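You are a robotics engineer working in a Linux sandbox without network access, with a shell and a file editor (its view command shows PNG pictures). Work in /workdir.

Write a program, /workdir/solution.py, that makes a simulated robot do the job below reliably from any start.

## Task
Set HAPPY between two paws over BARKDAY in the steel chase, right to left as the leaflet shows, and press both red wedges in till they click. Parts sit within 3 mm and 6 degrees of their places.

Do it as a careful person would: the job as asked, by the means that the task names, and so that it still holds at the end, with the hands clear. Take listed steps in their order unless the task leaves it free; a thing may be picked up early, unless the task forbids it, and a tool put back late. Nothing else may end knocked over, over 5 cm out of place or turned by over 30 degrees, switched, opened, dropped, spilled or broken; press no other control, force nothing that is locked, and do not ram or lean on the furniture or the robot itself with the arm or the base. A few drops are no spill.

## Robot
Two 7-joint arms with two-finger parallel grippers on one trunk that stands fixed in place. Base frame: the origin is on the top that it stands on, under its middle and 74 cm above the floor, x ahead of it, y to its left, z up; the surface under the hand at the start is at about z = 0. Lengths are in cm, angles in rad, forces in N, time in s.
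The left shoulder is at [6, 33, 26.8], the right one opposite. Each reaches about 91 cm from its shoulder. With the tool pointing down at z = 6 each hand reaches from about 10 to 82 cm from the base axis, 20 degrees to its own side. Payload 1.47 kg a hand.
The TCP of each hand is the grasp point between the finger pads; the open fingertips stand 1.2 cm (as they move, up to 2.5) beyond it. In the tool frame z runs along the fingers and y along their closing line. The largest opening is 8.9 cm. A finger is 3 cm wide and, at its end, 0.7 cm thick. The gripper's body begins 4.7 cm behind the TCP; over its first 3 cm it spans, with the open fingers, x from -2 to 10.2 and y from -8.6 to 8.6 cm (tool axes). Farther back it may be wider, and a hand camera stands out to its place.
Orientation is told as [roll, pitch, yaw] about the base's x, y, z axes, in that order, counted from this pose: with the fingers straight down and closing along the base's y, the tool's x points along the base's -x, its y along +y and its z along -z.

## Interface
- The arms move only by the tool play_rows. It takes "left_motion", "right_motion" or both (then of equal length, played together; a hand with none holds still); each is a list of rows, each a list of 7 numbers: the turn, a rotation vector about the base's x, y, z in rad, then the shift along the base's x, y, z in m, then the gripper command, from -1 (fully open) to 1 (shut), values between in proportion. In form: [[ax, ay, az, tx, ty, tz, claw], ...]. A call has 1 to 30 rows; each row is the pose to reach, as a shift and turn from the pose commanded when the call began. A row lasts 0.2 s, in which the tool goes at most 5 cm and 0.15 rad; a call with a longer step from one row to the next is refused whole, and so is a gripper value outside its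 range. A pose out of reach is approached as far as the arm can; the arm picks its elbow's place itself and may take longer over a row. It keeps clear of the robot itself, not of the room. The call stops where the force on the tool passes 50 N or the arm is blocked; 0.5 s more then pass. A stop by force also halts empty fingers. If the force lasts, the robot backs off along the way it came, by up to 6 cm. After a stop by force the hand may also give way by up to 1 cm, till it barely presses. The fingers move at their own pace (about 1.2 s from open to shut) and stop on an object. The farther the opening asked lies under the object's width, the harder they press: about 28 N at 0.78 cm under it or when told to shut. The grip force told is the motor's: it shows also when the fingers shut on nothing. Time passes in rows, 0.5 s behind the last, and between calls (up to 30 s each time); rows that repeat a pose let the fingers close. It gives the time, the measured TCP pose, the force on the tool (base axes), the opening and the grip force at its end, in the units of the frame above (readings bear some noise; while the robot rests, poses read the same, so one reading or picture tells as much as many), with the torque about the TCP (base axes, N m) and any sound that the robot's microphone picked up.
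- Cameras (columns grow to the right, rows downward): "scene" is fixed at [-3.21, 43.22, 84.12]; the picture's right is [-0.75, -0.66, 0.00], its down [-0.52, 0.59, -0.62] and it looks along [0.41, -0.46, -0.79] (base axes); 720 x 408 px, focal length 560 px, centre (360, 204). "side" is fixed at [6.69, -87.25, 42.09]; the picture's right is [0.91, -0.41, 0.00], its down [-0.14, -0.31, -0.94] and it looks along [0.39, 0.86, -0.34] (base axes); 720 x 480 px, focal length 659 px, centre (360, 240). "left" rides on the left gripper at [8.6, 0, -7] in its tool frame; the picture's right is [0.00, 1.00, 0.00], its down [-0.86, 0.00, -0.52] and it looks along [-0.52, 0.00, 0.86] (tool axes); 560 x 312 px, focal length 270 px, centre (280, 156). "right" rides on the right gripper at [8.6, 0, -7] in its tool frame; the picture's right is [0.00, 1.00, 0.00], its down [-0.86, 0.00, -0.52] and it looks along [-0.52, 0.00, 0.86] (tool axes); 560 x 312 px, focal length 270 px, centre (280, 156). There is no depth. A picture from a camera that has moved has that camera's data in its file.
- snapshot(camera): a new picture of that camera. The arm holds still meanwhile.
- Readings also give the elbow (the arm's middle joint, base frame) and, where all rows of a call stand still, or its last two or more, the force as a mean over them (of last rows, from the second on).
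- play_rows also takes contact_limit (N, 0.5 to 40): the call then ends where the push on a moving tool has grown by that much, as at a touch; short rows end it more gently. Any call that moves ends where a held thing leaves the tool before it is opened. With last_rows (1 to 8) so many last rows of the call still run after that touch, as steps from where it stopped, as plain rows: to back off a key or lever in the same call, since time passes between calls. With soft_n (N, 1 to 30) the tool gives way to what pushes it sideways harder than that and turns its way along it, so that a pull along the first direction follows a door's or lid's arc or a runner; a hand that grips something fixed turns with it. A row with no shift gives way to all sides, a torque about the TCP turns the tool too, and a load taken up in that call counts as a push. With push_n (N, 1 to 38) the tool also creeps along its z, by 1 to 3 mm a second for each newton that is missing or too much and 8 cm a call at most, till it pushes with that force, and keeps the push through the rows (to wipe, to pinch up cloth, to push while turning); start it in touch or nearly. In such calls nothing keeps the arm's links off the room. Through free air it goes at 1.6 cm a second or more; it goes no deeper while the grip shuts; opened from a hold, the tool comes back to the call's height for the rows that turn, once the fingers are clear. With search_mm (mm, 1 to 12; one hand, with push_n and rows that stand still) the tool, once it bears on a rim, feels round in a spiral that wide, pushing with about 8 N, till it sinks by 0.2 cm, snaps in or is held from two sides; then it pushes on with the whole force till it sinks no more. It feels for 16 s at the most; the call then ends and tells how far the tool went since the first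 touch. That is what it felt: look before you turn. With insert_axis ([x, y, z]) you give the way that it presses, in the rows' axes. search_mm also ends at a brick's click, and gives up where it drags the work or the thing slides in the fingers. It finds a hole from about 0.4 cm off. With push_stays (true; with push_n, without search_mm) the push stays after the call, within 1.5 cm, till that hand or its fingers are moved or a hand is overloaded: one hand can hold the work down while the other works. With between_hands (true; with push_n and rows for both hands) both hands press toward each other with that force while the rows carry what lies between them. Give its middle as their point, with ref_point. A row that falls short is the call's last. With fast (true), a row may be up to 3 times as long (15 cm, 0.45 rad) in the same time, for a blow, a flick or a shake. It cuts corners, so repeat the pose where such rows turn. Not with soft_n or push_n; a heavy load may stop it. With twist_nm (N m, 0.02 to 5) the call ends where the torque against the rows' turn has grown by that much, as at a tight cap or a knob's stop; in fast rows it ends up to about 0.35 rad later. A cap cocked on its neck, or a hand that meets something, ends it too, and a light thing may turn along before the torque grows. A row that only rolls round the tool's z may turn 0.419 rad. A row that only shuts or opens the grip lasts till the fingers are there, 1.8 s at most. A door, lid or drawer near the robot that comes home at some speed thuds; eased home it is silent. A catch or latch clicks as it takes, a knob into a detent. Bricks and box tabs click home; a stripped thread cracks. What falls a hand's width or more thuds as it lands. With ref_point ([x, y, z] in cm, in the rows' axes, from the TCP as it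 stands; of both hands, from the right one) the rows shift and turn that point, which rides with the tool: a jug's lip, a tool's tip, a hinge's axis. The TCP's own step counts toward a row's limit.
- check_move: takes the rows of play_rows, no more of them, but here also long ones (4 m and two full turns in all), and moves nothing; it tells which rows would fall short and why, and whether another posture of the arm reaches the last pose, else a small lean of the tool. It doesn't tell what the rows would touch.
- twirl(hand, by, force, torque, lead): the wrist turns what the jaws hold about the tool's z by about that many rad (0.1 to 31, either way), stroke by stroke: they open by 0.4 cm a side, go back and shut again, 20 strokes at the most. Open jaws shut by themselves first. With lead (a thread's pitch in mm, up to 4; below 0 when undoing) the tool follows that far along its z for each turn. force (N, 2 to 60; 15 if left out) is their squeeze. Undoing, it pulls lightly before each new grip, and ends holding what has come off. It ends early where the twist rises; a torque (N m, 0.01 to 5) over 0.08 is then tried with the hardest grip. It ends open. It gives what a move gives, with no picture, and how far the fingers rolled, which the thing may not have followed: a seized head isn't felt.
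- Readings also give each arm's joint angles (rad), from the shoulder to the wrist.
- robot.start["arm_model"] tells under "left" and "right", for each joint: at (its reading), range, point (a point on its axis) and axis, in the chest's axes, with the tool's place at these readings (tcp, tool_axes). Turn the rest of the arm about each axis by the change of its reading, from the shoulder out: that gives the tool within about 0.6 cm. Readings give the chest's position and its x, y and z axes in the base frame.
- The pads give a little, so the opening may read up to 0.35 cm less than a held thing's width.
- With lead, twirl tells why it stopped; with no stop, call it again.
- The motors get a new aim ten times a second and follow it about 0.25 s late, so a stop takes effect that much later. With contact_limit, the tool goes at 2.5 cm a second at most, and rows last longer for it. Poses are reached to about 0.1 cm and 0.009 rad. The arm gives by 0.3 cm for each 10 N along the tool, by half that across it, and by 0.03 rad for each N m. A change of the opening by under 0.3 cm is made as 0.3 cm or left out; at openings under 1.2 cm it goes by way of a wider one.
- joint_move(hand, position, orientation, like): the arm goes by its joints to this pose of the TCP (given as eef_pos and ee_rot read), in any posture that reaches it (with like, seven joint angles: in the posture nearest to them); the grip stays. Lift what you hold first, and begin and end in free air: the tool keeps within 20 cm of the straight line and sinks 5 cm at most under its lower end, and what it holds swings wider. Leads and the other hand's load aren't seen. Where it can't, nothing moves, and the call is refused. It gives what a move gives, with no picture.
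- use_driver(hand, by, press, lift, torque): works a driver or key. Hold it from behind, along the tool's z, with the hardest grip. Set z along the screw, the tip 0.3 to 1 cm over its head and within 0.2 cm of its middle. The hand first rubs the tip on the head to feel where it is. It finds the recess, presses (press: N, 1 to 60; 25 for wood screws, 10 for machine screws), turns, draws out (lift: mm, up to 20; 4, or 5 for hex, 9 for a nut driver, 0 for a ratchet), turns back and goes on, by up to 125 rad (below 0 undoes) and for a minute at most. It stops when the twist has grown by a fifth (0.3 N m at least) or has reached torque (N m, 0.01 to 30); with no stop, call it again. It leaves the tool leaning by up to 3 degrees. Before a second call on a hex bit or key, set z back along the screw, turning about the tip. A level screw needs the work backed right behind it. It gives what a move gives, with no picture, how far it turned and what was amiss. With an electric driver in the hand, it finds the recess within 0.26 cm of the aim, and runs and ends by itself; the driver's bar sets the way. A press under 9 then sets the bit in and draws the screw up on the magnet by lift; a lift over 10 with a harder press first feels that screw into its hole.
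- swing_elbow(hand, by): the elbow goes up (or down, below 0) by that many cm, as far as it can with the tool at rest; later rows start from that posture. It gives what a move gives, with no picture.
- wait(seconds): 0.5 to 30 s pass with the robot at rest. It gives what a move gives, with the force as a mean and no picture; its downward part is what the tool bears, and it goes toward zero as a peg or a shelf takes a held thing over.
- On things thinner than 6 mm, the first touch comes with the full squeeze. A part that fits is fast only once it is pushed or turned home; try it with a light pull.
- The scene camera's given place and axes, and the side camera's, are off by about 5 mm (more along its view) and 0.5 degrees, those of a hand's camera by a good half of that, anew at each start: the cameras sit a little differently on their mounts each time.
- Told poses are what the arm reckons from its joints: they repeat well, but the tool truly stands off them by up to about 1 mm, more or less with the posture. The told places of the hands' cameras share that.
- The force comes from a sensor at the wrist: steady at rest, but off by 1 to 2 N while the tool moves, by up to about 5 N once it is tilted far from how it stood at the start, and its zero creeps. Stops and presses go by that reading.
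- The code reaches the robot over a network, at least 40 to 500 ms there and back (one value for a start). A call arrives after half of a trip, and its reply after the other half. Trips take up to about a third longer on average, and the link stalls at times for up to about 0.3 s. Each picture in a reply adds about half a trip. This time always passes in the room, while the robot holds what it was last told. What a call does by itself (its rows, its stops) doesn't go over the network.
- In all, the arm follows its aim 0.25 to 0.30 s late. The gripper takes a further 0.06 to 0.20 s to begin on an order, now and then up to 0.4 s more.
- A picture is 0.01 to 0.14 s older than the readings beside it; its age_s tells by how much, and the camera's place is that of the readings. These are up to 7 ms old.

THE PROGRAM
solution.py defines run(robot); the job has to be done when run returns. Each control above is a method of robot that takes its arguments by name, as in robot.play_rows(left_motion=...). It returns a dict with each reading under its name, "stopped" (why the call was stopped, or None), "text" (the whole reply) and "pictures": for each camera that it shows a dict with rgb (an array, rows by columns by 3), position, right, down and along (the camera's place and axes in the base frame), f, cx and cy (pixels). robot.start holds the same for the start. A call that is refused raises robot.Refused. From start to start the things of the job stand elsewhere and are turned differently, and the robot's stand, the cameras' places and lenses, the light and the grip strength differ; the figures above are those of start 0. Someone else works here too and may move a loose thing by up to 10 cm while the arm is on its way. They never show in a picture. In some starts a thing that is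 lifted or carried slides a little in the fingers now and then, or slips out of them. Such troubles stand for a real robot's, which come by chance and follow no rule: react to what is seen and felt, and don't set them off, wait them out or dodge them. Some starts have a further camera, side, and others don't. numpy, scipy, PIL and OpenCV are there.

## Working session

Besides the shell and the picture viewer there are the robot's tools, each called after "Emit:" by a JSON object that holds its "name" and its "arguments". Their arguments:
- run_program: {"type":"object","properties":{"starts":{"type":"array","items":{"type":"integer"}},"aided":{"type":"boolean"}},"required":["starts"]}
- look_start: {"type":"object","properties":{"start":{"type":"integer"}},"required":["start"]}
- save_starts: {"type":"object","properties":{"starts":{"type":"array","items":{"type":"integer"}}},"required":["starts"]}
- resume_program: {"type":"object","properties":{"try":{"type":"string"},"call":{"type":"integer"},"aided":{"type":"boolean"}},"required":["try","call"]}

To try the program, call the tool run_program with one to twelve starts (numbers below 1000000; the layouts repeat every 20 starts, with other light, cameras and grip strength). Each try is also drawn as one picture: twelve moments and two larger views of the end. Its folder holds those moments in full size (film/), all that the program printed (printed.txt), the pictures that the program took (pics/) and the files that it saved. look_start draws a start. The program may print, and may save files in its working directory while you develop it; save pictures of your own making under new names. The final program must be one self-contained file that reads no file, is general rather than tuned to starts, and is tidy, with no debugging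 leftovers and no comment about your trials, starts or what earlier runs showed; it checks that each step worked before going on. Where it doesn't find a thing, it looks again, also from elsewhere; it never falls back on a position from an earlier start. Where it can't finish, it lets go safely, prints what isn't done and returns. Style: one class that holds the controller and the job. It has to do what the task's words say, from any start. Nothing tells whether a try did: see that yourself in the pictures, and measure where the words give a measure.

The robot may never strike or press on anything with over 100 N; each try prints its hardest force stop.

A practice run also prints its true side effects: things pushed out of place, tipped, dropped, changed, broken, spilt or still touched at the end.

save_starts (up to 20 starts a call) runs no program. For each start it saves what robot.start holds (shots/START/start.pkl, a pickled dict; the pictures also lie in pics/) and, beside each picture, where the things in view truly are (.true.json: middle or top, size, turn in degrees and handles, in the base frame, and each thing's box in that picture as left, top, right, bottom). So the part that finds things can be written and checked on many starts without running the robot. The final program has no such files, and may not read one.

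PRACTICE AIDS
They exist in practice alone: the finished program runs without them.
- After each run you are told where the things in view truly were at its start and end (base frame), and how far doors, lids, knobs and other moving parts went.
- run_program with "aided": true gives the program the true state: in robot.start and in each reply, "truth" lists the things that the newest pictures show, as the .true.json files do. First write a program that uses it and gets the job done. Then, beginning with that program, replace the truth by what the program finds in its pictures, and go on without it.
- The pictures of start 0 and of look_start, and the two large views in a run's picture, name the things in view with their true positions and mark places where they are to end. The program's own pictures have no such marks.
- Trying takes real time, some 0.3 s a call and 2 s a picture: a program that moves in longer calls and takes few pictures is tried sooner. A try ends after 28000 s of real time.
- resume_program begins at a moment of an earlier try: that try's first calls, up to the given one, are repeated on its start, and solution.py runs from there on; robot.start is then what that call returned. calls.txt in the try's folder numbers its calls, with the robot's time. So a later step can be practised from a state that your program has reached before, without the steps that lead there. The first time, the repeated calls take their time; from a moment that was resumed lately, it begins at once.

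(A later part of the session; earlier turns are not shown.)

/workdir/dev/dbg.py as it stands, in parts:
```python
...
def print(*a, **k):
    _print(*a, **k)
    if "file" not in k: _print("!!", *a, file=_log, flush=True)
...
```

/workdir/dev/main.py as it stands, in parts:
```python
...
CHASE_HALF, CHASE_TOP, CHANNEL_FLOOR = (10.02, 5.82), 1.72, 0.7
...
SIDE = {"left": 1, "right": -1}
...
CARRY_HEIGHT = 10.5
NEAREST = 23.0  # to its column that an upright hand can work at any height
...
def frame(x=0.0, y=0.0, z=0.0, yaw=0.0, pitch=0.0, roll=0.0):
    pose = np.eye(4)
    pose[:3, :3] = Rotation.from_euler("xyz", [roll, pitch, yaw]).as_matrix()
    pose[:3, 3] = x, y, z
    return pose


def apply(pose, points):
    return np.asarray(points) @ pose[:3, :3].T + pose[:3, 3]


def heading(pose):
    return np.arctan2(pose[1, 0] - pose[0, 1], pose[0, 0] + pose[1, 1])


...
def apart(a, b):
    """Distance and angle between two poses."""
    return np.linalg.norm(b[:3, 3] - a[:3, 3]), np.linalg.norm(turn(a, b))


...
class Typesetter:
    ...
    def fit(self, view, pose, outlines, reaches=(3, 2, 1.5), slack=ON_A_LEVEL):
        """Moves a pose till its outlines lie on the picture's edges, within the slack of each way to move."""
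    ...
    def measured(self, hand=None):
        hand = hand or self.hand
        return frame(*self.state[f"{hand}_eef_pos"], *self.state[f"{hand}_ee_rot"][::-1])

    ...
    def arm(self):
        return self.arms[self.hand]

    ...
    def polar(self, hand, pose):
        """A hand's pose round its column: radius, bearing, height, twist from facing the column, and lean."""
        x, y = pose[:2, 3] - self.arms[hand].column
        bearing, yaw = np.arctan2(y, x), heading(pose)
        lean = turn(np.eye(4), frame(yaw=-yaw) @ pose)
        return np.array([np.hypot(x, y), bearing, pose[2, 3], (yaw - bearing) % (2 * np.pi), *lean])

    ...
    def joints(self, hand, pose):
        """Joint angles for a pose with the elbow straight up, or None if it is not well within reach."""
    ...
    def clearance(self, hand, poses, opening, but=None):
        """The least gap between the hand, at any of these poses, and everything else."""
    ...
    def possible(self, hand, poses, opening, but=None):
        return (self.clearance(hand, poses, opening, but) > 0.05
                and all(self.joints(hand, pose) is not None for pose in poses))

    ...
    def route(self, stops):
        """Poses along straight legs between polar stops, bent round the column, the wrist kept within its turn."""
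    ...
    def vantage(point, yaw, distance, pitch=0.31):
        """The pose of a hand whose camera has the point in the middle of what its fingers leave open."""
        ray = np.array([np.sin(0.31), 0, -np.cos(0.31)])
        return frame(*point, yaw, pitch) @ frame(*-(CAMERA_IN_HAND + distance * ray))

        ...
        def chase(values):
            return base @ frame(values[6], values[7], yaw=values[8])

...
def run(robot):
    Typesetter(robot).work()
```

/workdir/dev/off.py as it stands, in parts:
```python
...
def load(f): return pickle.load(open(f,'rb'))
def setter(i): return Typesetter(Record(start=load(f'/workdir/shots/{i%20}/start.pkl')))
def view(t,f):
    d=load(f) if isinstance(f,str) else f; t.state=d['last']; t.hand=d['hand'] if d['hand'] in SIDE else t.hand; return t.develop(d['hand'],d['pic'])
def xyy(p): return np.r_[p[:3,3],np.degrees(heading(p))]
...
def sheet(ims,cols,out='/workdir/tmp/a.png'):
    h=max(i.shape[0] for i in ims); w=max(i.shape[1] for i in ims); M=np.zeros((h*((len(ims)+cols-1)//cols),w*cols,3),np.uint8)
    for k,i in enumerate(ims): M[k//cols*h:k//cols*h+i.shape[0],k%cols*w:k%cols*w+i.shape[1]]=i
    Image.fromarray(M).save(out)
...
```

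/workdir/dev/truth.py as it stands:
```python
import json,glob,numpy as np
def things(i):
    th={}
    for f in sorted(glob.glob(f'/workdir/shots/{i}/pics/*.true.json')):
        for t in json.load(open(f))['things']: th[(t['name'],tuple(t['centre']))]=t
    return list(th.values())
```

View /workdir/tmp/a.png

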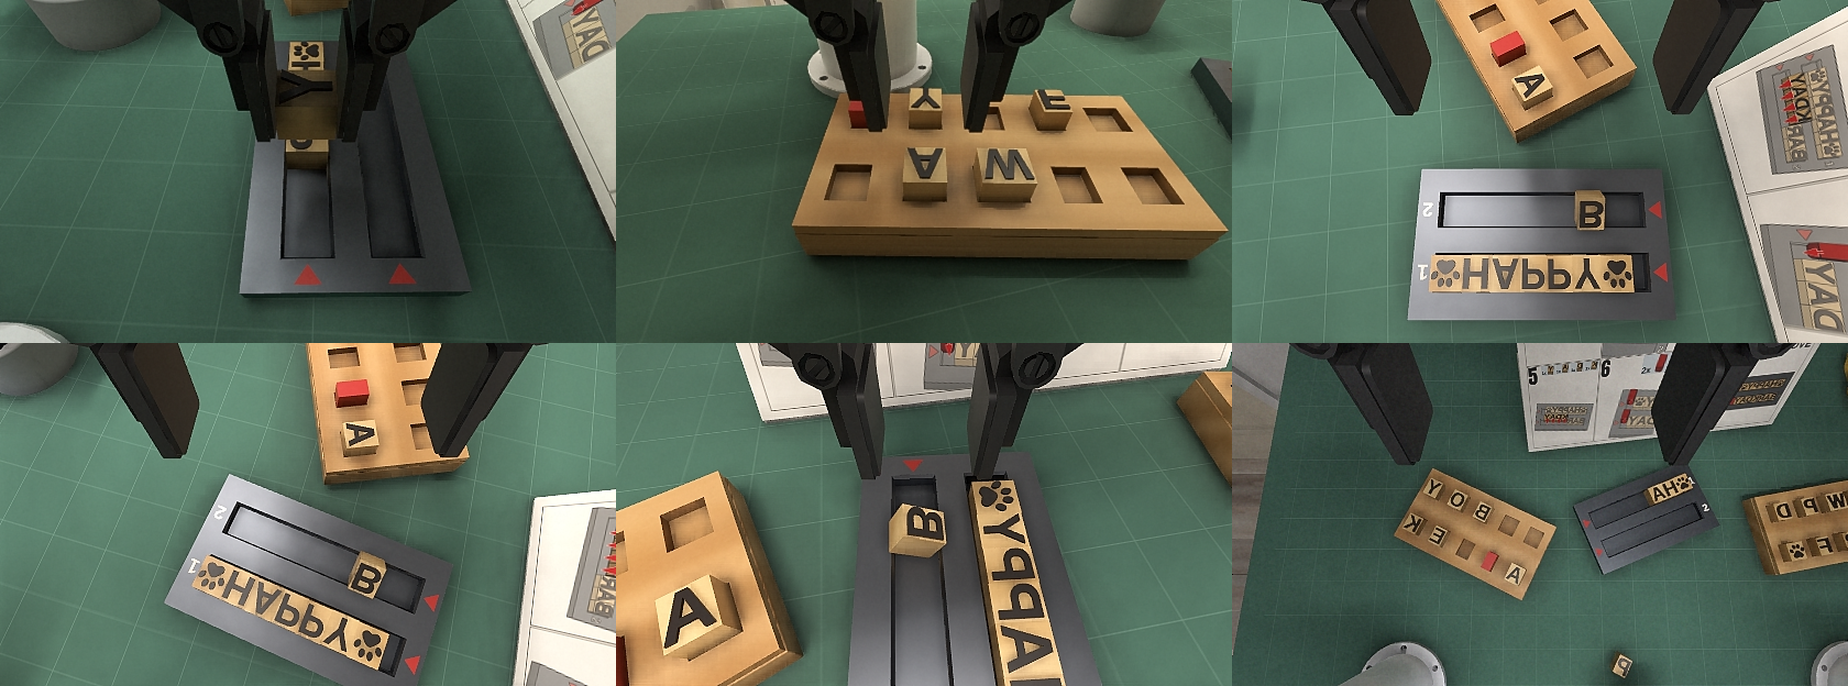

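```bash
cd /workdir; export PYTHONPATH=dev:$PYTHONPATH; cat >> dev/off.py <<'E'
import copy
def restore(t,d):
    for k,v in d['self'].items(): setattr(t,k,copy.deepcopy(v))
    t.state=d['last']; t.hand=d['hand'] if d['hand'] in SIDE else t.hand
    for h in SIDE: t.arms[h].aim=t.measured(h); t.arms[h].opening=t.state[h+'_opening']
def at(run,n):
    d=load(f'/workdir/runs/{run}/{n:03d}.pkl'); t=setter(int(run.split('start')[1])); restore(t,d); return t,view(t,d),d
E
grep -h "heard.*snap" runs/014_start*/log.txt | sed -E 's/.*F (\[[^]]*\]).*/\1/' | tr '\n' ' '; python3 - <<'E'
from off import *
off=[]
for f in glob.glob('runs/014_start*/*.pkl'):
    d=load(f); h=d['hand']
    if h not in SIDE: continue
    s=d['last']; c=np.array([6,33*SIDE[h]]); p=np.array(s[h+'_eef_pos'][:2])-c; e=np.array(s[h+'_elbow'][:2])-c
    off.append((abs(p[0]*e[1]-p[1]*e[0])/np.linalg.norm(p),s[h+'_elbow'][2],s[h+'_joint angles'][2],np.linalg.norm(p),s[h+'_joint angles'][0]))
off=np.array(off); print('\nelbow off',np.percentile(off[:,0],[50,90,99,100]),'z',np.percentile(off[:,1],[0,1,10]),'j1',off[:,4].min(),off[:,4].max()); print(off[np.argsort(-off[:,0])[:5]])
t,v,d=at('014_start24',35)
pose,(rim,*marks)=t.fit(v,t.chase,t.chase_outline,(6,4,2.5,1.5)); print(xyy(np.linalg.inv(t.chase)@pose),rim.shown,rim.hits,[(m.shown,m.hits) for m in marks])
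def dbg(t,goal):
    ends=[t.polar(t.hand,p) for p in (t.arm.aim,goal)]; print(ends, t.clearance(t.hand,[t.arm.aim,goal],t.arm.opening,t.load))
    for lift in (None,0,4,10,18):
        via=[] if lift is None else [np.r_[max(r,NEAREST),b,max(z,CARRY_HEIGHT)+lift,tw,0,0,0] for r,b,z,tw,*_ in ends]
        P=t.route([ends[0],*via,ends[1]]); print(lift,round(t.clearance(t.hand,P,t.arm.opening,t.load),2),''.join('.x'[t.joints(t.hand,p) is None] for p in P))
t,v,d=at('014_start33',3)
start=t.polar('left',t.chase)[1]
for yaw in (start+1.6,):
  for far,pitch in product((0,6,12),(0.31,0)):
    side=-np.sign(np.cos(yaw-heading(t.chase))); g=t.vantage(apply(t.chase,[5*side,0,CHASE_TOP]),yaw,17+far,pitch)
    if t.possible('left',[g],6): print(xyy(g)); dbg(t,g); break
E
grep -B12 -m1 "no clear way" runs/014_start27/log.txt | grep "PLAN\|PIC"
```

```text
[-10.5, -6.1, 30.5] [-9.0, -3.5, 21.4] [-1.8, -6.9, 18.3] [-5.3, -10.9, 30.9] [-7.5, -6.4, 28.3] [-5.3, -2.3, 15.4] [-8.4, -6.1, 24.7] [-10.0, -8.5, 32.3] [-4.7, -6.2, 21.2] [-6.9, -8.6, 26.3] [-12.4, -7.6, 31.9] [-7.4, -3.1, 19.2] [-12.2, -9.4, 35.7] [-10.1, -6.9, 27.5] 
elbow off [ 3.81 14.31 23.79 27.59] z [28.71 34.61 48.1 ] j1 -1.377 2.04
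[[27.59 37.5   1.24 28.86 -0.38]
 [27.2  28.71  0.96 23.4   0.18]
 [27.13 28.9   0.96 23.41  0.19]
 [27.09 28.8   0.97 23.43  0.19]
 [27.06 29.1   0.96 23.41  0.19]]
[ 0.01  0.01  0.   -0.06] 69 26 [(25, 17), (25, 17), (28, 6), (0, 0)]
[ 33.83 -23.02   9.43  23.59]
[array([57.33, -1.2 , 23.28,  0.91, -0.  ,  0.  , -0.  ]), array([62.54, -1.11,  9.43,  1.52,  0.  ,  0.31, -0.  ])] 0.16783129573358302
None -1.49 ...........
0 -1.86 ...........
4 -2.26 ............
10 -2.28 ...............
18 -3.22 ......x.............
#253 PIC 048 left advance>pick
```

```bash
cd /workdir; export PYTHONPATH=dev:$PYTHONPATH; python3 - <<'E'
from off import *
E=[];ims=[]; G=[];B=[]
rng=np.random.default_rng(0)
for run in sorted(glob.glob('runs/014_start*')):
    t=setter(int(run.split('start')[1])); n=0; m=0
    for f in sorted(glob.glob(run+'/*.pkl')):
        d=load(f); h=d['hand']
        if h not in SIDE: continue
        E.append((SIDE[h],*d['last'][h+'_elbow']))
        if d['who'].endswith('pick') and n<1 and len(ims)<8:
            n+=1; rgb=d['pic']['rgb']; r,g,b=cv2.split(cv2.GaussianBlur(rgb.astype(np.float32),(0,0),1.0))
            hue=(g-b)/np.maximum(r-b,1); q=np.log((g+5)/(r+5)); warm=(r-b)/(r+g+b+20)
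            c=lambda a,lo,hi: cv2.applyColorMap(np.uint8(np.clip((a-lo)/(hi-lo),0,1)*255),cv2.COLORMAP_TURBO)[...,::-1]*(warm>0.08)[...,None]
            ims.append(np.hstack([x[70:312:1,150:410][::-1,::-1] for x in (rgb,c(q,-0.55,-0.05))]).astype(np.uint8))
        if d['who'].endswith('insert') and d['self']['load'] is not None and m<6:
            m+=1; restore(t,d); v=view(t,d)
            p,(rim,*marks)=t.fit(v,t.chase,t.chase_outline,(6,4,2.5,1.5)); ms=sorted([x.hits/x.shown for x in marks if x.shown>15],reverse=True)+[0,0]
            G.append((rim.hits,rim.hits/max(rim.shown,1),ms[0],ms[1]))
            for k in range(2):
                a=rng.uniform(0,6.28); dd=rng.uniform(0.6,4)
                q,(rim,*marks)=t.fit(v,t.chase@frame(dd*np.cos(a),dd*np.sin(a),0,rng.normal(0,0.1)),t.chase_outline,(6,4,2.5,1.5)); ms=sorted([x.hits/x.shown for x in marks if x.shown>15],reverse=True)+[0,0]
                if apart(p,q)[0]>0.15: B.append((rim.hits,rim.hits/max(rim.shown,1),ms[0],ms[1]))
E=np.array(E); print('elbow outward max',(E[:,0]*E[:,2]).max(),'inward',(E[:,0]*E[:,2]).min(),'x',E[:,1].min(),E[:,1].max())
print('good',np.percentile(G,[0,5,50],axis=0)); print('bad',np.percentile(B,[50,95,100],axis=0)); B=np.array(B); print(B[B[:,2]>0.5])
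sheet(ims,3)
E
```

```text
elbow outward max 52.39 inward 7.31 x -23.71 25.01
good [[26.    0.38  0.68  0.68]
 [51.85  0.85  0.96  0.86]
 [71.    0.97  1.    1.  ]]
bad [[ 4.    0.05  0.24  0.  ]
 [62.    0.8   0.72  0.35]
 [67.    0.86  0.92  0.43]]
[[ 1.    0.01  0.61  0.08]
 [ 2.    0.03  0.68  0.04]
 [ 6.    0.08  0.84  0.35]
 [15.    0.2   0.56  0.43]
 [ 0.    0.    0.57  0.  ]
 [ 5.    0.07  0.6   0.  ]
 [ 3.    0.04  0.64  0.07]
 [ 4.    0.05  0.8   0.14]
 [ 6.    0.08  0.76  0.29]
 [ 7.    0.1   0.92  0.18]
 [10.    0.17  0.92  0.1 ]
 [ 5.    0.07  0.84  0.29]]
```

View /workdir/tmp/a.png

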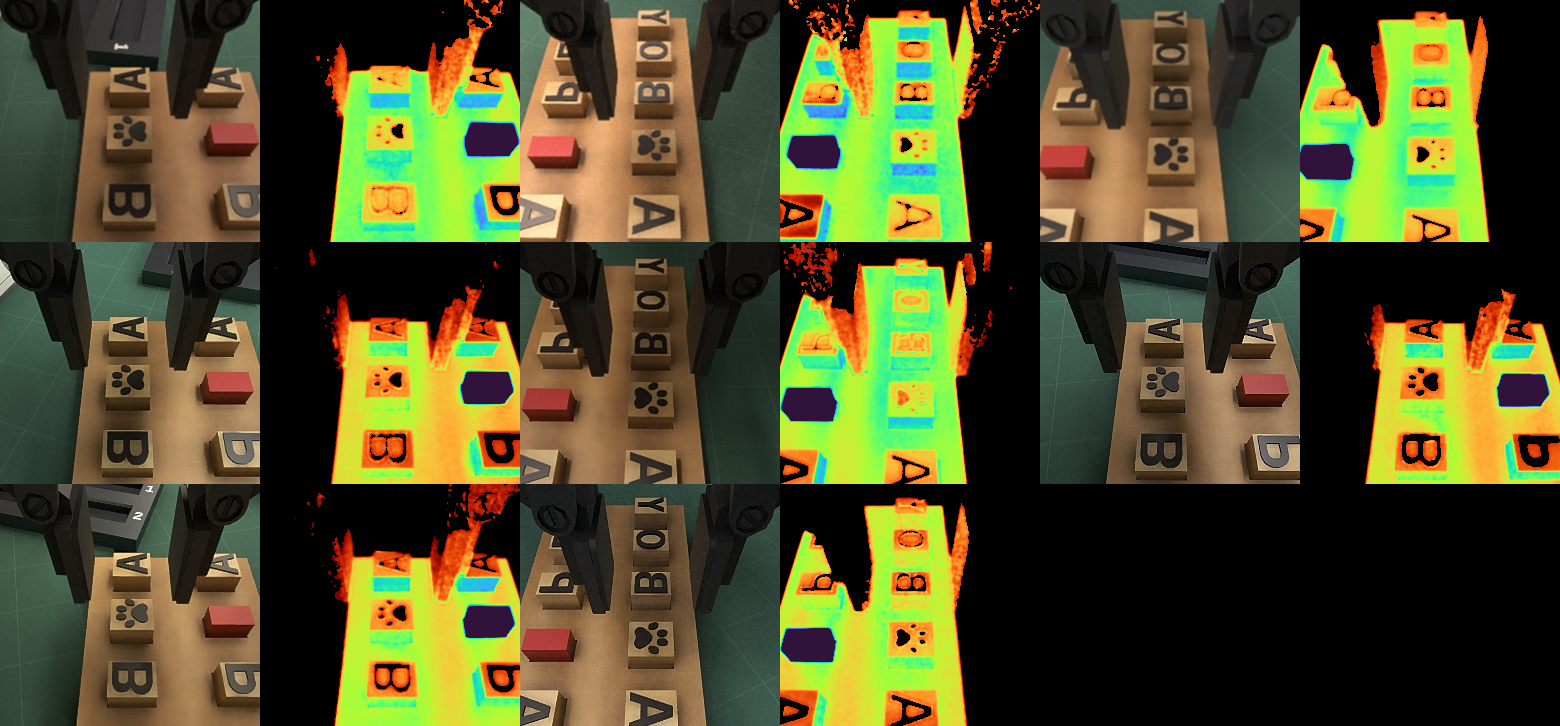

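```bash
cd /workdir; ls; wc -l dev/main.py dev/dbg.py dev/off.py; sed -n 1,420p dev/main.py
```

```text
dev
pics
runs
shots
solution.py
start0
tmp
 1131 dev/main.py
   57 dev/dbg.py
   32 dev/off.py
 1220 total
"""Sets HAPPY between two paws over BARKDAY in the steel chase and locks both lines.

Lengths are in cm and a pose is a 4 x 4 matrix in the base frame.
Hand frame: at the TCP, z up the wrist, the fingers close along y, the camera is at -x.
Piece frame: in its middle, z out of its face, y toward the head of the letter.
Chase frame: on the mat under its middle, x toward the digits, y toward line 1.
"""
from itertools import product
from types import SimpleNamespace as Record

import cv2
import numpy as np
from scipy.optimize import least_squares
from scipy.spatial.transform import Rotation

PAW, WEDGE = "paw", "wedge"
LINES = ((PAW, *"HAPPY", PAW), tuple("BARKDAY"))

# Width of each sort, and the outline of its mirrored face in hundredths of a cm.
SORTS = {
    "A": (2.2, "-96,-105 -52,-105 -36,-53 36,-53 52,-105 96,-105 26,105 -26,105; -23,-16 0,58 23,-16"),
    "B": (2.0, "87,105 -25,105 -46,99 -64,86 -74,67 -74,40 -69,24 -54,6 -79,-14 -87,-38 -84,-67 -70,-86"
               " -47,-99 -26,-105 87,-105; -41,-27 -33,-18 -14,-11 45,-11 45,-70 -16,-70 -35,-62 -42,-51;"
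               " 44,69 44,24 -14,24 -29,36 -31,54 -21,67"),
    "D": (2.1, "-48,90 -77,62 -90,27 -91,-21 -79,-59 -57,-84 -25,-101 12,-105 94,-105 94,105 3,105 -21,102;"
               " 48,69 48,-69 8,-69 -20,-59 -34,-44 -44,-19 -45,17 -39,41 -27,56 -10,66 6,69"),
    "E": (1.9, "80,105 -76,105 -76,68 35,68 35,20 -66,20 -66,-17 35,-17 35,-68 -80,-68 -80,-105 80,-105"),
    "F": (1.8, "79,105 -77,105 -77,69 33,69 33,6 -74,6 -74,-30 33,-30 33,-105 79,-105"),
    "H": (2.1, "-90,-105 -45,-105 -45,-14 45,-14 45,-105 90,-105 90,105 45,105 45,25 -45,25 -45,105 -90,105"),
    "K": (2.2, "-96,-105 -44,-105 27,-14 51,-30 51,-105 95,-105 95,105 51,105 51,10 -41,105 -88,105 -8,18"),
    "O": (2.2, "97,0 86,54 50,93 0,105 -50,93 -86,54 -97,0 -86,-54 -50,-93 0,-105 50,-93 86,-54;"
               " 55,0 41,51 0,71 -41,51 -55,0 -41,-51 0,-71 41,-51"),
    "P": (1.9, "-61,92 -77,75 -84,52 -82,16 -69,-9 -55,-22 -36,-31 39,-33 39,-105 84,-105 84,105 -16,105"
               " -41,102; -32,55 -14,67 38,67 38,6 -4,6 -24,11 -36,30"),
    "R": (2.0, "91,105 -30,105 -54,95 -71,81 -83,51 -79,18 -72,4 -61,-7 -44,-20 -90,-105 -43,-105 5,-28"
               " 47,-28 47,-105 91,-105; -31,56 -16,66 46,66 46,12 -14,12 -28,19 -34,31"),
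    "W": (2.7, "-121,105 -77,-105 -31,-105 0,35 31,-105 77,-105 121,105 83,105 52,-40 21,105 -21,105"
               " -52,-40 -83,105"),
    "Y": (2.1, "-92,105 -22,-18 -22,-105 22,-105 22,-18 92,105 47,105 0,25 -47,105"),
    PAW: (2.3, "-69,-68 -57,-88 -40,-96 0,-86 40,-96 57,-88 69,-68 67,-52 50,-24 22,3 0,10 -22,3 -50,-24"
               " -67,-52; -97,40 -102,31 -100,7 -84,-14 -66,-17 -56,-5 -58,21 -72,40 -86,45;"
               " 97,40 102,31 100,7 84,-14 66,-17 56,-5 58,21 72,40 86,45;"
               " -39,95 -51,80 -51,56 -39,34 -24,31 -15,37 -7,55 -13,82 -29,96;"
               " 39,95 51,80 51,56 39,34 24,31 15,37 7,55 13,82 29,96"),
    WEDGE: (1.4, "-70,-126 70,-126 70,126 -70,126"),
}
ALIKE_UPSIDE_DOWN = ("H", "O", WEDGE)
DEPTH, TYPE_HEIGHT, WEDGE_HEIGHT, RELIEF = 2.52, 2.33, 2.1, 0.15

CASE_HALF, CASE_TOP, POCKET_FLOOR = (10.8, 6.0), 3.0, 2.4
CHASE_HALF, CHASE_TOP, CHANNEL_FLOOR = (10.02, 5.82), 1.72, 0.7
CHANNEL_END, CHANNEL_Y = 8.15, (2.4, -2.4)
MARK_X = 9.2
ARROW = "-45,-70 56,-2 -45,66"
DIGITS = ("10,55 -14,54 -40,34 -38,20 -13,29 -13,-38 -40,-40 -40,-57 37,-57 37,-40 13,-38",
          "21,50 9,54 -16,53 -36,37 -37,21 -18,21 -2,35 11,23 8,13 -38,-36 -40,-57 38,-58 38,-38 -6,-34"
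          " 25,-4 35,13 35,34")

SIDE = {"left": 1, "right": -1}
FULL_OPENING, FINGERTIP, FINGER_HALF_WIDTH = 8.9, 2.45, 1.5
CAMERA_IN_HAND = np.array([-8.6, 0.0, 7.0])
SIDE_STIFFNESS = 18.0  # N per cm
GRIP_ABOVE_FOOT = 1.22  # keeps the fingertips just over the chase when a piece stands in it
CARRY_HEIGHT = 10.5
NEAREST = 23.0  # to its column that an upright hand can work at any height
SPINS = (0, 0.6, -0.6, 1.2, -1.2, 2.0, -2.0, np.pi)
ATTEMPTS = 8

# How far a fit may move a pose, in the order of the arguments of frame().
ON_A_LEVEL = (1.0, 1.0, 0, 0.3, 0, 0)
ROUGHLY_LEVEL = (1.0, 1.0, 0.4, 0.3, 0.02, 0.02)

# The map of the table, in cells of 1 cm: its middle and half its size.
MAP_CENTRE, MAP_HALF = (32.0, 0.0), (42, 80)


def frame(x=0.0, y=0.0, z=0.0, yaw=0.0, pitch=0.0, roll=0.0):
    pose = np.eye(4)
    pose[:3, :3] = Rotation.from_euler("xyz", [roll, pitch, yaw]).as_matrix()
    pose[:3, 3] = x, y, z
    return pose


def apply(pose, points):
    return np.asarray(points) @ pose[:3, :3].T + pose[:3, 3]


def heading(pose):
    return np.arctan2(pose[1, 0] - pose[0, 1], pose[0, 0] + pose[1, 1])


def turn(a, b):
    """The rotation vector that takes pose a to pose b."""
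    return Rotation.from_matrix(b[:3, :3] @ a[:3, :3].T).as_rotvec()


def apart(a, b):
    """Distance and angle between two poses."""
    return np.linalg.norm(b[:3, 3] - a[:3, 3]), np.linalg.norm(turn(a, b))


def wrap(angle):
    return (angle + np.pi) % (2 * np.pi) - np.pi


class Typesetter:
    """Finds the chase and the type, sets the two lines and locks them."""

    def __init__(self, robot):
        self.robot = robot
        self.state = robot.start
        self.arms = {hand: self.arm_model(hand) for hand in SIDE}
        self.hand = "left"
        self.load = None
        self.slot = None

        self.faces = {name: self.face_model(name) for name in SORTS}
        self.chase_outline = self.chase_model()
        self.mounts = {}
        self.mat_seen = np.zeros((2 * MAP_HALF[1], 2 * MAP_HALF[0]), bool)
        self.terrain = np.zeros(self.mat_seen.shape)
        self.chase = None
        self.cases = []
        self.stock = []
        self.slots = self.lay_out()

    # ------------------------------------------------------------------ the things

    @staticmethod
    def half_size(name):
        return np.array([SORTS[name][0], DEPTH, WEDGE_HEIGHT if name == WEDGE else TYPE_HEIGHT]) / 2

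    def lay_out(self):
        """The places in the chase, in the order in which the leaflet fills them."""
        letters, wedges = [], []
        for y, names in zip(CHANNEL_Y, LINES):
            edge = CHANNEL_END
            for name in (*names, WEDGE):
                half = self.half_size(name)
                x = (edge - CHANNEL_END) / 2 if name == WEDGE else edge - half[0]
                slot = Record(name=name, half=half, place=frame(x, y, CHANNEL_FLOOR + half[2]),
                              seen=None, locked=False, tried=[])
                (wedges if name == WEDGE else letters).append(slot)
                edge -= 2 * half[0]
        return letters + wedges

    @staticmethod
    def polygons(text, x=0.0, y=0.0):
        return [np.array([point.split(",") for point in part.split()], float) / 100 + [x, y]
                for part in text.split(";")]

    @staticmethod
    def rectangle(x, y):
        return [np.array([[-x, -y], [x, -y], [x, y], [-x, y]], float)]

    @staticmethod
    def stencil(polygons, half, scale):
        """The polygons drawn with smooth edges on the grid that flatten() uses."""
        size = np.round(2 * np.array(half) * scale).astype(int)
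        fine = np.zeros(size[::-1] * 4, np.uint8)
        cv2.fillPoly(fine, [np.round(p * scale * 4 + size * 2 - 0.5).astype(np.int32) for p in polygons], 255)
        return cv2.resize(fine, tuple(size), interpolation=cv2.INTER_AREA).astype(np.float32) / 255

    @staticmethod
    def outline(polygons, z, layer, wall, step=0.15):
        """Points and outward normals round a shape that is brighter than its ground in a picture layer.

        wall is the height of its sides where they look like its top, else None.
        """
        points, normals = [], []
        for polygon in polygons:
            corners = polygon.astype(np.float32)
            hole = any(cv2.pointPolygonTest(other.astype(np.float32), tuple(map(float, polygon[0])), False) > 0
                       for other in polygons if other is not polygon)
            sign = np.sign(cv2.contourArea(corners, True)) * (-1 if hole else 1)
            for a, b in zip(polygon, np.roll(polygon, -1, axis=0)):
                length = np.linalg.norm(b - a)
                count = max(1, round(length / step))
                points += [[*(a + (b - a) * (k + 0.5) / count), z] for k in range(count)]
                normals += [[sign * (b - a)[1] / length, -sign * (b - a)[0] / length, 0.0]] * count
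        return Record(points=np.array(points), normals=np.array(normals), layer=layer, wall=wall)

    def face_model(self, name):
        polygons, half = self.polygons(SORTS[name][1]), self.half_size(name)
        if name == WEDGE:
            return Record(polygons=polygons, layer="red", window=half[:2] + 0.7,
                          outline=self.outline(polygons, half[2], "rose", None))
        return Record(polygons=polygons, layer="ink", window=half[:2],
                      outline=self.outline(polygons, half[2], "ink", RELIEF))

    def chase_model(self):
        """Outlines of the chase: its rim first, then the two arrows and the two digits."""
        rim = self.outline(self.rectangle(*CHASE_HALF), CHASE_TOP, "rose", None, step=0.4)
        arrows = [self.outline(self.polygons(ARROW, -MARK_X, y), CHASE_TOP, "rose", 0) for y in CHANNEL_Y]
        digits = [self.outline(self.polygons(digit, MARK_X, y), CHASE_TOP, "light", 0)
                  for digit, y in zip(DIGITS, CHANNEL_Y)]
        return [rim, *arrows, *digits]

    # ------------------------------------------------------------------ pictures

    def look(self, camera=None):
        camera = camera or self.hand
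        return self.develop(camera, self.robot.snapshot(camera=camera)["pictures"][camera])

    def develop(self, camera, picture):
        """A picture with its camera's pose and its colour layers."""
        told = frame(*picture["position"])
        axes = np.array([picture["right"], picture["down"], picture["along"]]).T
        told[:3, :3] = Rotation.from_matrix(axes).as_matrix()
        red, green, blue = cv2.split(cv2.GaussianBlur(picture["rgb"].astype(np.float32), (0, 0), 0.6))
        rose, total = red + blue - 2 * green, red + green + blue + 20
        rosy, warm = rose / total, (red - blue) / total
        layers = {
            "ink": 0.5 * blue - red,
            "light": green,
            "rose": rose,
            "red": np.clip((rosy - 0.1) / 0.12, 0, 1),
            "mat": (rosy < -0.08) & (warm < 0.08),
            "wood": (np.abs(rosy) < 0.08) & (warm > 0.11),
            "steel": (np.abs(rosy) < 0.08) & (warm < 0.07),
            "speck": np.clip(green / (cv2.GaussianBlur(green, (0, 0), 6) + 10) - 1.1, 0, 0.5) * 2,
        }
        view = Record(told=told, pose=told @ self.mounts.get(camera, np.eye(4)), f=picture["f"],
                      centre=np.array([picture["cx"], picture["cy"]]) - 0.5,
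                      layers={name: layer.astype(np.float32) for name, layer in layers.items()})
        view.layers["open"] = self.open_part(view, camera, red.shape)
        return view

    def open_part(self, view, camera, shape):
        """1 where the picture is not covered by the camera's own fingers."""
        free = np.ones(shape, np.float32)
        if camera in SIDE:
            opening = self.state[f"{camera}_opening"]
            tip = FINGERTIP + 0.15 if opening < 7 else 1.5
            for side in (1, -1):
                finger = [[x, side * (opening / 2 + y), z] for x in (-1.7, 1.7)
                          for y, z in ((-0.15, -tip), (1.0, -tip), (-0.15, 5), (3.4, 5))]
                pixels = self.project(view, apply(self.measured(camera), finger))
                cv2.fillConvexPoly(free, cv2.convexHull(np.round(pixels).astype(np.int32)), 0)
        return free

    @staticmethod
    def project(view, points, camera=None):
        camera = view.pose if camera is None else camera
        local = (points - camera[:3, 3]) @ camera[:3, :3]
        return view.f * local[..., :2] / np.maximum(local[..., 2:], 0.01) + view.centre

    def flatten(self, view, plane, half, scale, *layers):
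        """Picture layers as they would lie in the x-y plane of a pose, zero where they are not seen."""
        xs, ys = ((np.arange(n) + 0.5 - n / 2) / scale for n in np.round(2 * np.array(half) * scale))
        grid = np.dstack([*np.meshgrid(xs, ys), np.zeros((len(ys), len(xs)))])
        pixels = np.clip(self.project(view, apply(plane, grid)), -9, 9999).astype(np.float32)
        seen = cv2.remap(view.layers["open"], pixels, None, cv2.INTER_NEAREST)
        return [seen * cv2.remap(view.layers[name], pixels, None, cv2.INTER_LINEAR) for name in layers]

    def find_edges(self, view, pose, outline, reach):
        """For the points of an outline that the view can show: where their edge lies in the picture."""
        points, normals = outline.points.copy(), outline.normals @ pose[:3, :3].T
        facing = np.sum((view.pose[:3, 3] - apply(pose, points)) * normals, axis=1) > 0
        points[facing, 2] -= outline.wall or 0
        world = apply(pose, points)
        pixels = self.project(view, world)
        along = self.project(view, world + 0.05 * np.cross(normals, pose[:3, 2])) - pixels
        along /= np.linalg.norm(along, axis=1, keepdims=True) + 1e-9
        across = along[:, ::-1] * [1, -1]
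        across *= np.sign(np.sum((self.project(view, world + 0.05 * normals) - pixels) * across, axis=1))[:, None]

        steps = np.arange(-reach - 1.5, reach + 1.6, 0.5)
        probes = np.clip(pixels[:, None] + steps[:, None] * across[:, None], -9, 9999)
        shown = cv2.remap(view.layers["open"], probes.astype(np.float32), None, cv2.INTER_NEAREST).min(axis=1) > 0
        if outline.wall is None:
            shown &= ~facing
        profile = np.mean([cv2.remap(view.layers[outline.layer], (probes + k * along[:, None]).astype(np.float32),
                                     None, cv2.INTER_CUBIC) for k in (-1.2, -0.4, 0.4, 1.2)], axis=0)
        fall = profile[:, :-2] - profile[:, 2:]
        rows, best = np.arange(len(fall)), fall[:, 1:-1].argmax(axis=1) + 1
        before, peak, after = (fall[rows, best + k] for k in (-1, 0, 1))
        offset = steps[best + 1] + 0.25 * (before - after) / np.minimum(before - 2 * peak + after, -1e-6)
        found = shown & (peak >= np.maximum(before, after)) & (peak > 4)
        return Record(points=points[found], pixels=(pixels + offset[:, None] * across)[found],
                      across=across[found], shown=int(shown.sum()), hits=int((found & (np.abs(offset) < 1)).sum()))

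    def misfit(self, view, pose, edges, camera=None):
        """How far each edge lies from its outline point, in pixels, with strays weighted down."""
        gaps = np.concatenate([np.sum((self.project(view, apply(pose, e.points), camera) - e.pixels) * e.across, 1)
                               for e in edges])
        return gaps / (1 + (gaps / 0.5) ** 2) ** 0.35

    def fit(self, view, pose, outlines, reaches=(3, 2, 1.5), slack=ON_A_LEVEL):
        """Moves a pose till its outlines lie on the picture's edges, within the slack of each way to move."""
        ways = np.diag(slack)[:, np.flatnonzero(slack)]
        start, values = pose, np.zeros(ways.shape[1])
        for reach in reaches:
            edges = [self.find_edges(view, pose, outline, reach) for outline in outlines]
            values = least_squares(lambda v: np.r_[self.misfit(view, start @ frame(*ways @ v), edges), v],
                                   values, max_nfev=20).x
            pose = start @ frame(*ways @ values)
        return pose, [self.find_edges(view, pose, outline, 2) for outline in outlines]

    # ------------------------------------------------------------------ finding things

    def match(self, views, plane, half, patterns, yaws, scale=3):
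        """Best fit of a pattern of layers per map cell: its score and its yaw.

        patterns: (weight of each layer, polygons where they count for it, polygons where against it).
        """
        score = []
        seen = np.maximum(sum(self.flatten(view, plane, half, scale, "open")[0] for view in views), 1)
        maps = [sum(weight * self.flatten(view, plane, half, scale, layer)[0]
                    for view in views for layer, weight in weights.items()) / seen for weights, _, _ in patterns]
        for yaw in yaws:
            spin, total = frame(yaw=yaw)[:2, :2], 0
            for image, (_, inside, outside) in zip(maps, patterns):
                masks = [self.stencil([p @ spin.T for p in part], [14.5] * 2, scale) for part in (inside, outside)]
                kernel = masks[0] / masks[0].sum() - masks[1] / masks[1].sum()
                total = total + cv2.filter2D(image, -1, kernel, borderType=cv2.BORDER_CONSTANT)
            score.append(total)
        score, best = np.max(score, axis=0), np.argmax(score, axis=0)

        found = []
        for _ in range(3):
            row, column = np.unravel_index(score.argmax(), score.shape)
            x, y = (np.array([column, row]) + 0.5) / scale - half
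            pose = plane @ frame(x, y, -plane[2, 3], yaws[best[row, column]])
            found.append(Record(score=float(score[row, column]), pose=pose))
            cv2.circle(score, (int(column), int(row)), 11 * scale, -9, -1)
        return found

    def border(self, half):
        """The strips just inside and just outside a rectangle."""
        inner, edge, outer = (self.rectangle(half[0] + k, half[1] + k) for k in (-1.5, 0, 1.5))
        return inner + edge, edge + outer

    def match_chase(self, views, plane, half):
        def marks(x):
            spots = [self.rectangle(0.5, 0.6)[0] + [x, y] for y in CHANNEL_Y]
            return spots, [self.rectangle(0.5, 1.0)[0] + [x, 0]]

        patterns = [({"steel": 0.5, "mat": -0.5}, *self.border(CHASE_HALF)),
                    ({"red": 0.6}, *marks(-MARK_X)), ({"speck": 0.6}, *marks(MARK_X))]
        level = plane @ frame(z=CHASE_TOP - plane[2, 3])
        return self.match(views, level, half, patterns, np.radians(np.arange(0, 360, 3)))[0]

    def match_cases(self, views):
        patterns = [({"wood": 1.0}, *self.border(CASE_HALF))]
        found = self.match(views, frame(*MAP_CENTRE, CASE_TOP), MAP_HALF, patterns, np.radians(np.arange(-180, 0, 3)))
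        return sorted((case.pose for case in found[:2] if case.score > 0.45), key=lambda pose: -pose[1, 3])

    def fit_chase(self, view, guess, slack=ON_A_LEVEL):
        """The chase's pose if the view shows its rim and a mark near the guess, else None."""
        pose, (rim, *marks) = self.fit(view, guess, self.chase_outline, (6, 4, 2.5, 1.5), slack)
        marked = any(mark.shown > 15 and mark.hits > 0.6 * mark.shown for mark in marks)
        return pose if marked and rim.hits > max(25, 0.4 * rim.shown) else None

    def spot_chase(self, view, guess, slack=ON_A_LEVEL):
        """The chase's pose from one view, also if it no longer stands at the guess."""
        pose = self.fit_chase(view, guess, slack)
        if pose is None:
            pose = self.fit_chase(view, self.match_chase([view], guess, (28, 28)).pose, slack)
        return pose

    def stamps(self, view, plane, scale):
        """What each sort looks like on a level from this view: as (name, picture) pairs."""
        stamps = [(name, self.stencil(face.polygons, face.window, scale)) for name, face in self.faces.items()]
        # A wedge is red all over, so it may show with the wall that faces the camera.
        wedge, eye = self.faces[WEDGE], apply(np.linalg.inv(plane), view.pose[:3, 3])
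        corners = np.vstack([wedge.polygons[0], wedge.polygons[0] + 1.3 * eye[:2] / eye[2]])
        hull = cv2.convexHull(corners.astype(np.float32))[:, 0]
        return stamps + [(WEDGE, self.stencil([hull], wedge.window, scale))]

    def read(self, view, plane, half, yaws, scale=12):
        """The pieces that stand face up on a plane, within half of its origin and at one of the yaws."""
        hits = []
        for yaw, wedges in product(yaws, (False, True)):
            height = WEDGE_HEIGHT if wedges else TYPE_HEIGHT - RELIEF / 2
            level = plane @ frame(z=height, yaw=yaw)
            span = np.abs(frame(yaw=yaw)[:2, :2]) @ half + 2.5
            image, seen = self.flatten(view, level, span, scale, "red" if wedges else "ink", "open")
            for name, stamp in self.stamps(view, level, scale):
                if (name == WEDGE) != wedges:
                    continue
                score = cv2.matchTemplate(image, stamp, cv2.TM_CCOEFF_NORMED)
                contrast = cv2.matchTemplate(image, stamp, cv2.TM_CCOEFF) / (stamp.var() * stamp.size)
                shown = cv2.matchTemplate(seen, np.ones_like(stamp), cv2.TM_CCORR) / stamp.size
                score[(contrast < (0.4 if wedges else 12)) | (shown < (0.7 if wedges else 0.97))] = 0
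                peaks = (score > 0.62) & (score == cv2.dilate(score, np.ones((scale, scale))))
                for row, column in zip(*np.nonzero(peaks)):
                    x, y = (np.array([column, row]) - (np.array(score.shape[::-1]) - 1) / 2) / scale
                    pose = level @ frame(x, y, self.half_size(name)[2] - height)
                    hits.append(Record(name=name, half=self.half_size(name), pose=pose, score=score[row, column]))
        pieces = []
        for hit in sorted(hits, key=lambda hit: -hit.score):
            if all(apart(hit.pose, piece.pose)[0] > 1.4 for piece in pieces):
                pieces.append(hit)
        for piece in pieces:
            reaches = (5, 3, 1.5) if piece.name == WEDGE else (3, 2, 1.5)
            piece.pose, (edges,) = self.fit(view, piece.pose, [self.faces[piece.name].outline], reaches)
            piece.fit = edges.hits / max(edges.shown, 1)
        return [piece for piece in pieces if piece.fit + 2 * piece.score > 2.1]

    def spot(self, view, piece, pose, within=1.0):
        """The pose in which the view shows a piece standing near the expected one, or None."""
        found = self.read(view, pose @ frame(z=-piece.half[2]), (within, within), np.radians([-8, -4, 0, 4, 8]), 16)
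        found = [other for other in found if apart(other.pose, pose)[0] < within]
        return found[0].pose if found and found[0].name == piece.name else None

    # ------------------------------------------------------------------ the arms

    def arm_model(self, hand):
        model, chest = self.robot.start["arm_model"][hand], self.robot.start["chest position"]
        tool = frame(*np.add(model["tcp"], chest))
        tool[:3, :3] = np.array(model["tool_axes"]).T * [-1, 1, -1]
        points, axes = np.add(model["point"], chest), np.array(model["axis"])
        return Record(points=points, axes=axes / np.linalg.norm(axes, axis=1, keepdims=True), tool=tool,
                      angles=np.array(model["at"]), limits=np.array(model["range"]), column=points[0, :2],
                      aim=self.measured(hand), opening=FULL_OPENING)

    def measured(self, hand=None):
        hand = hand or self.hand
        return frame(*self.state[f"{hand}_eef_pos"], *self.state[f"{hand}_ee_rot"][::-1])
```

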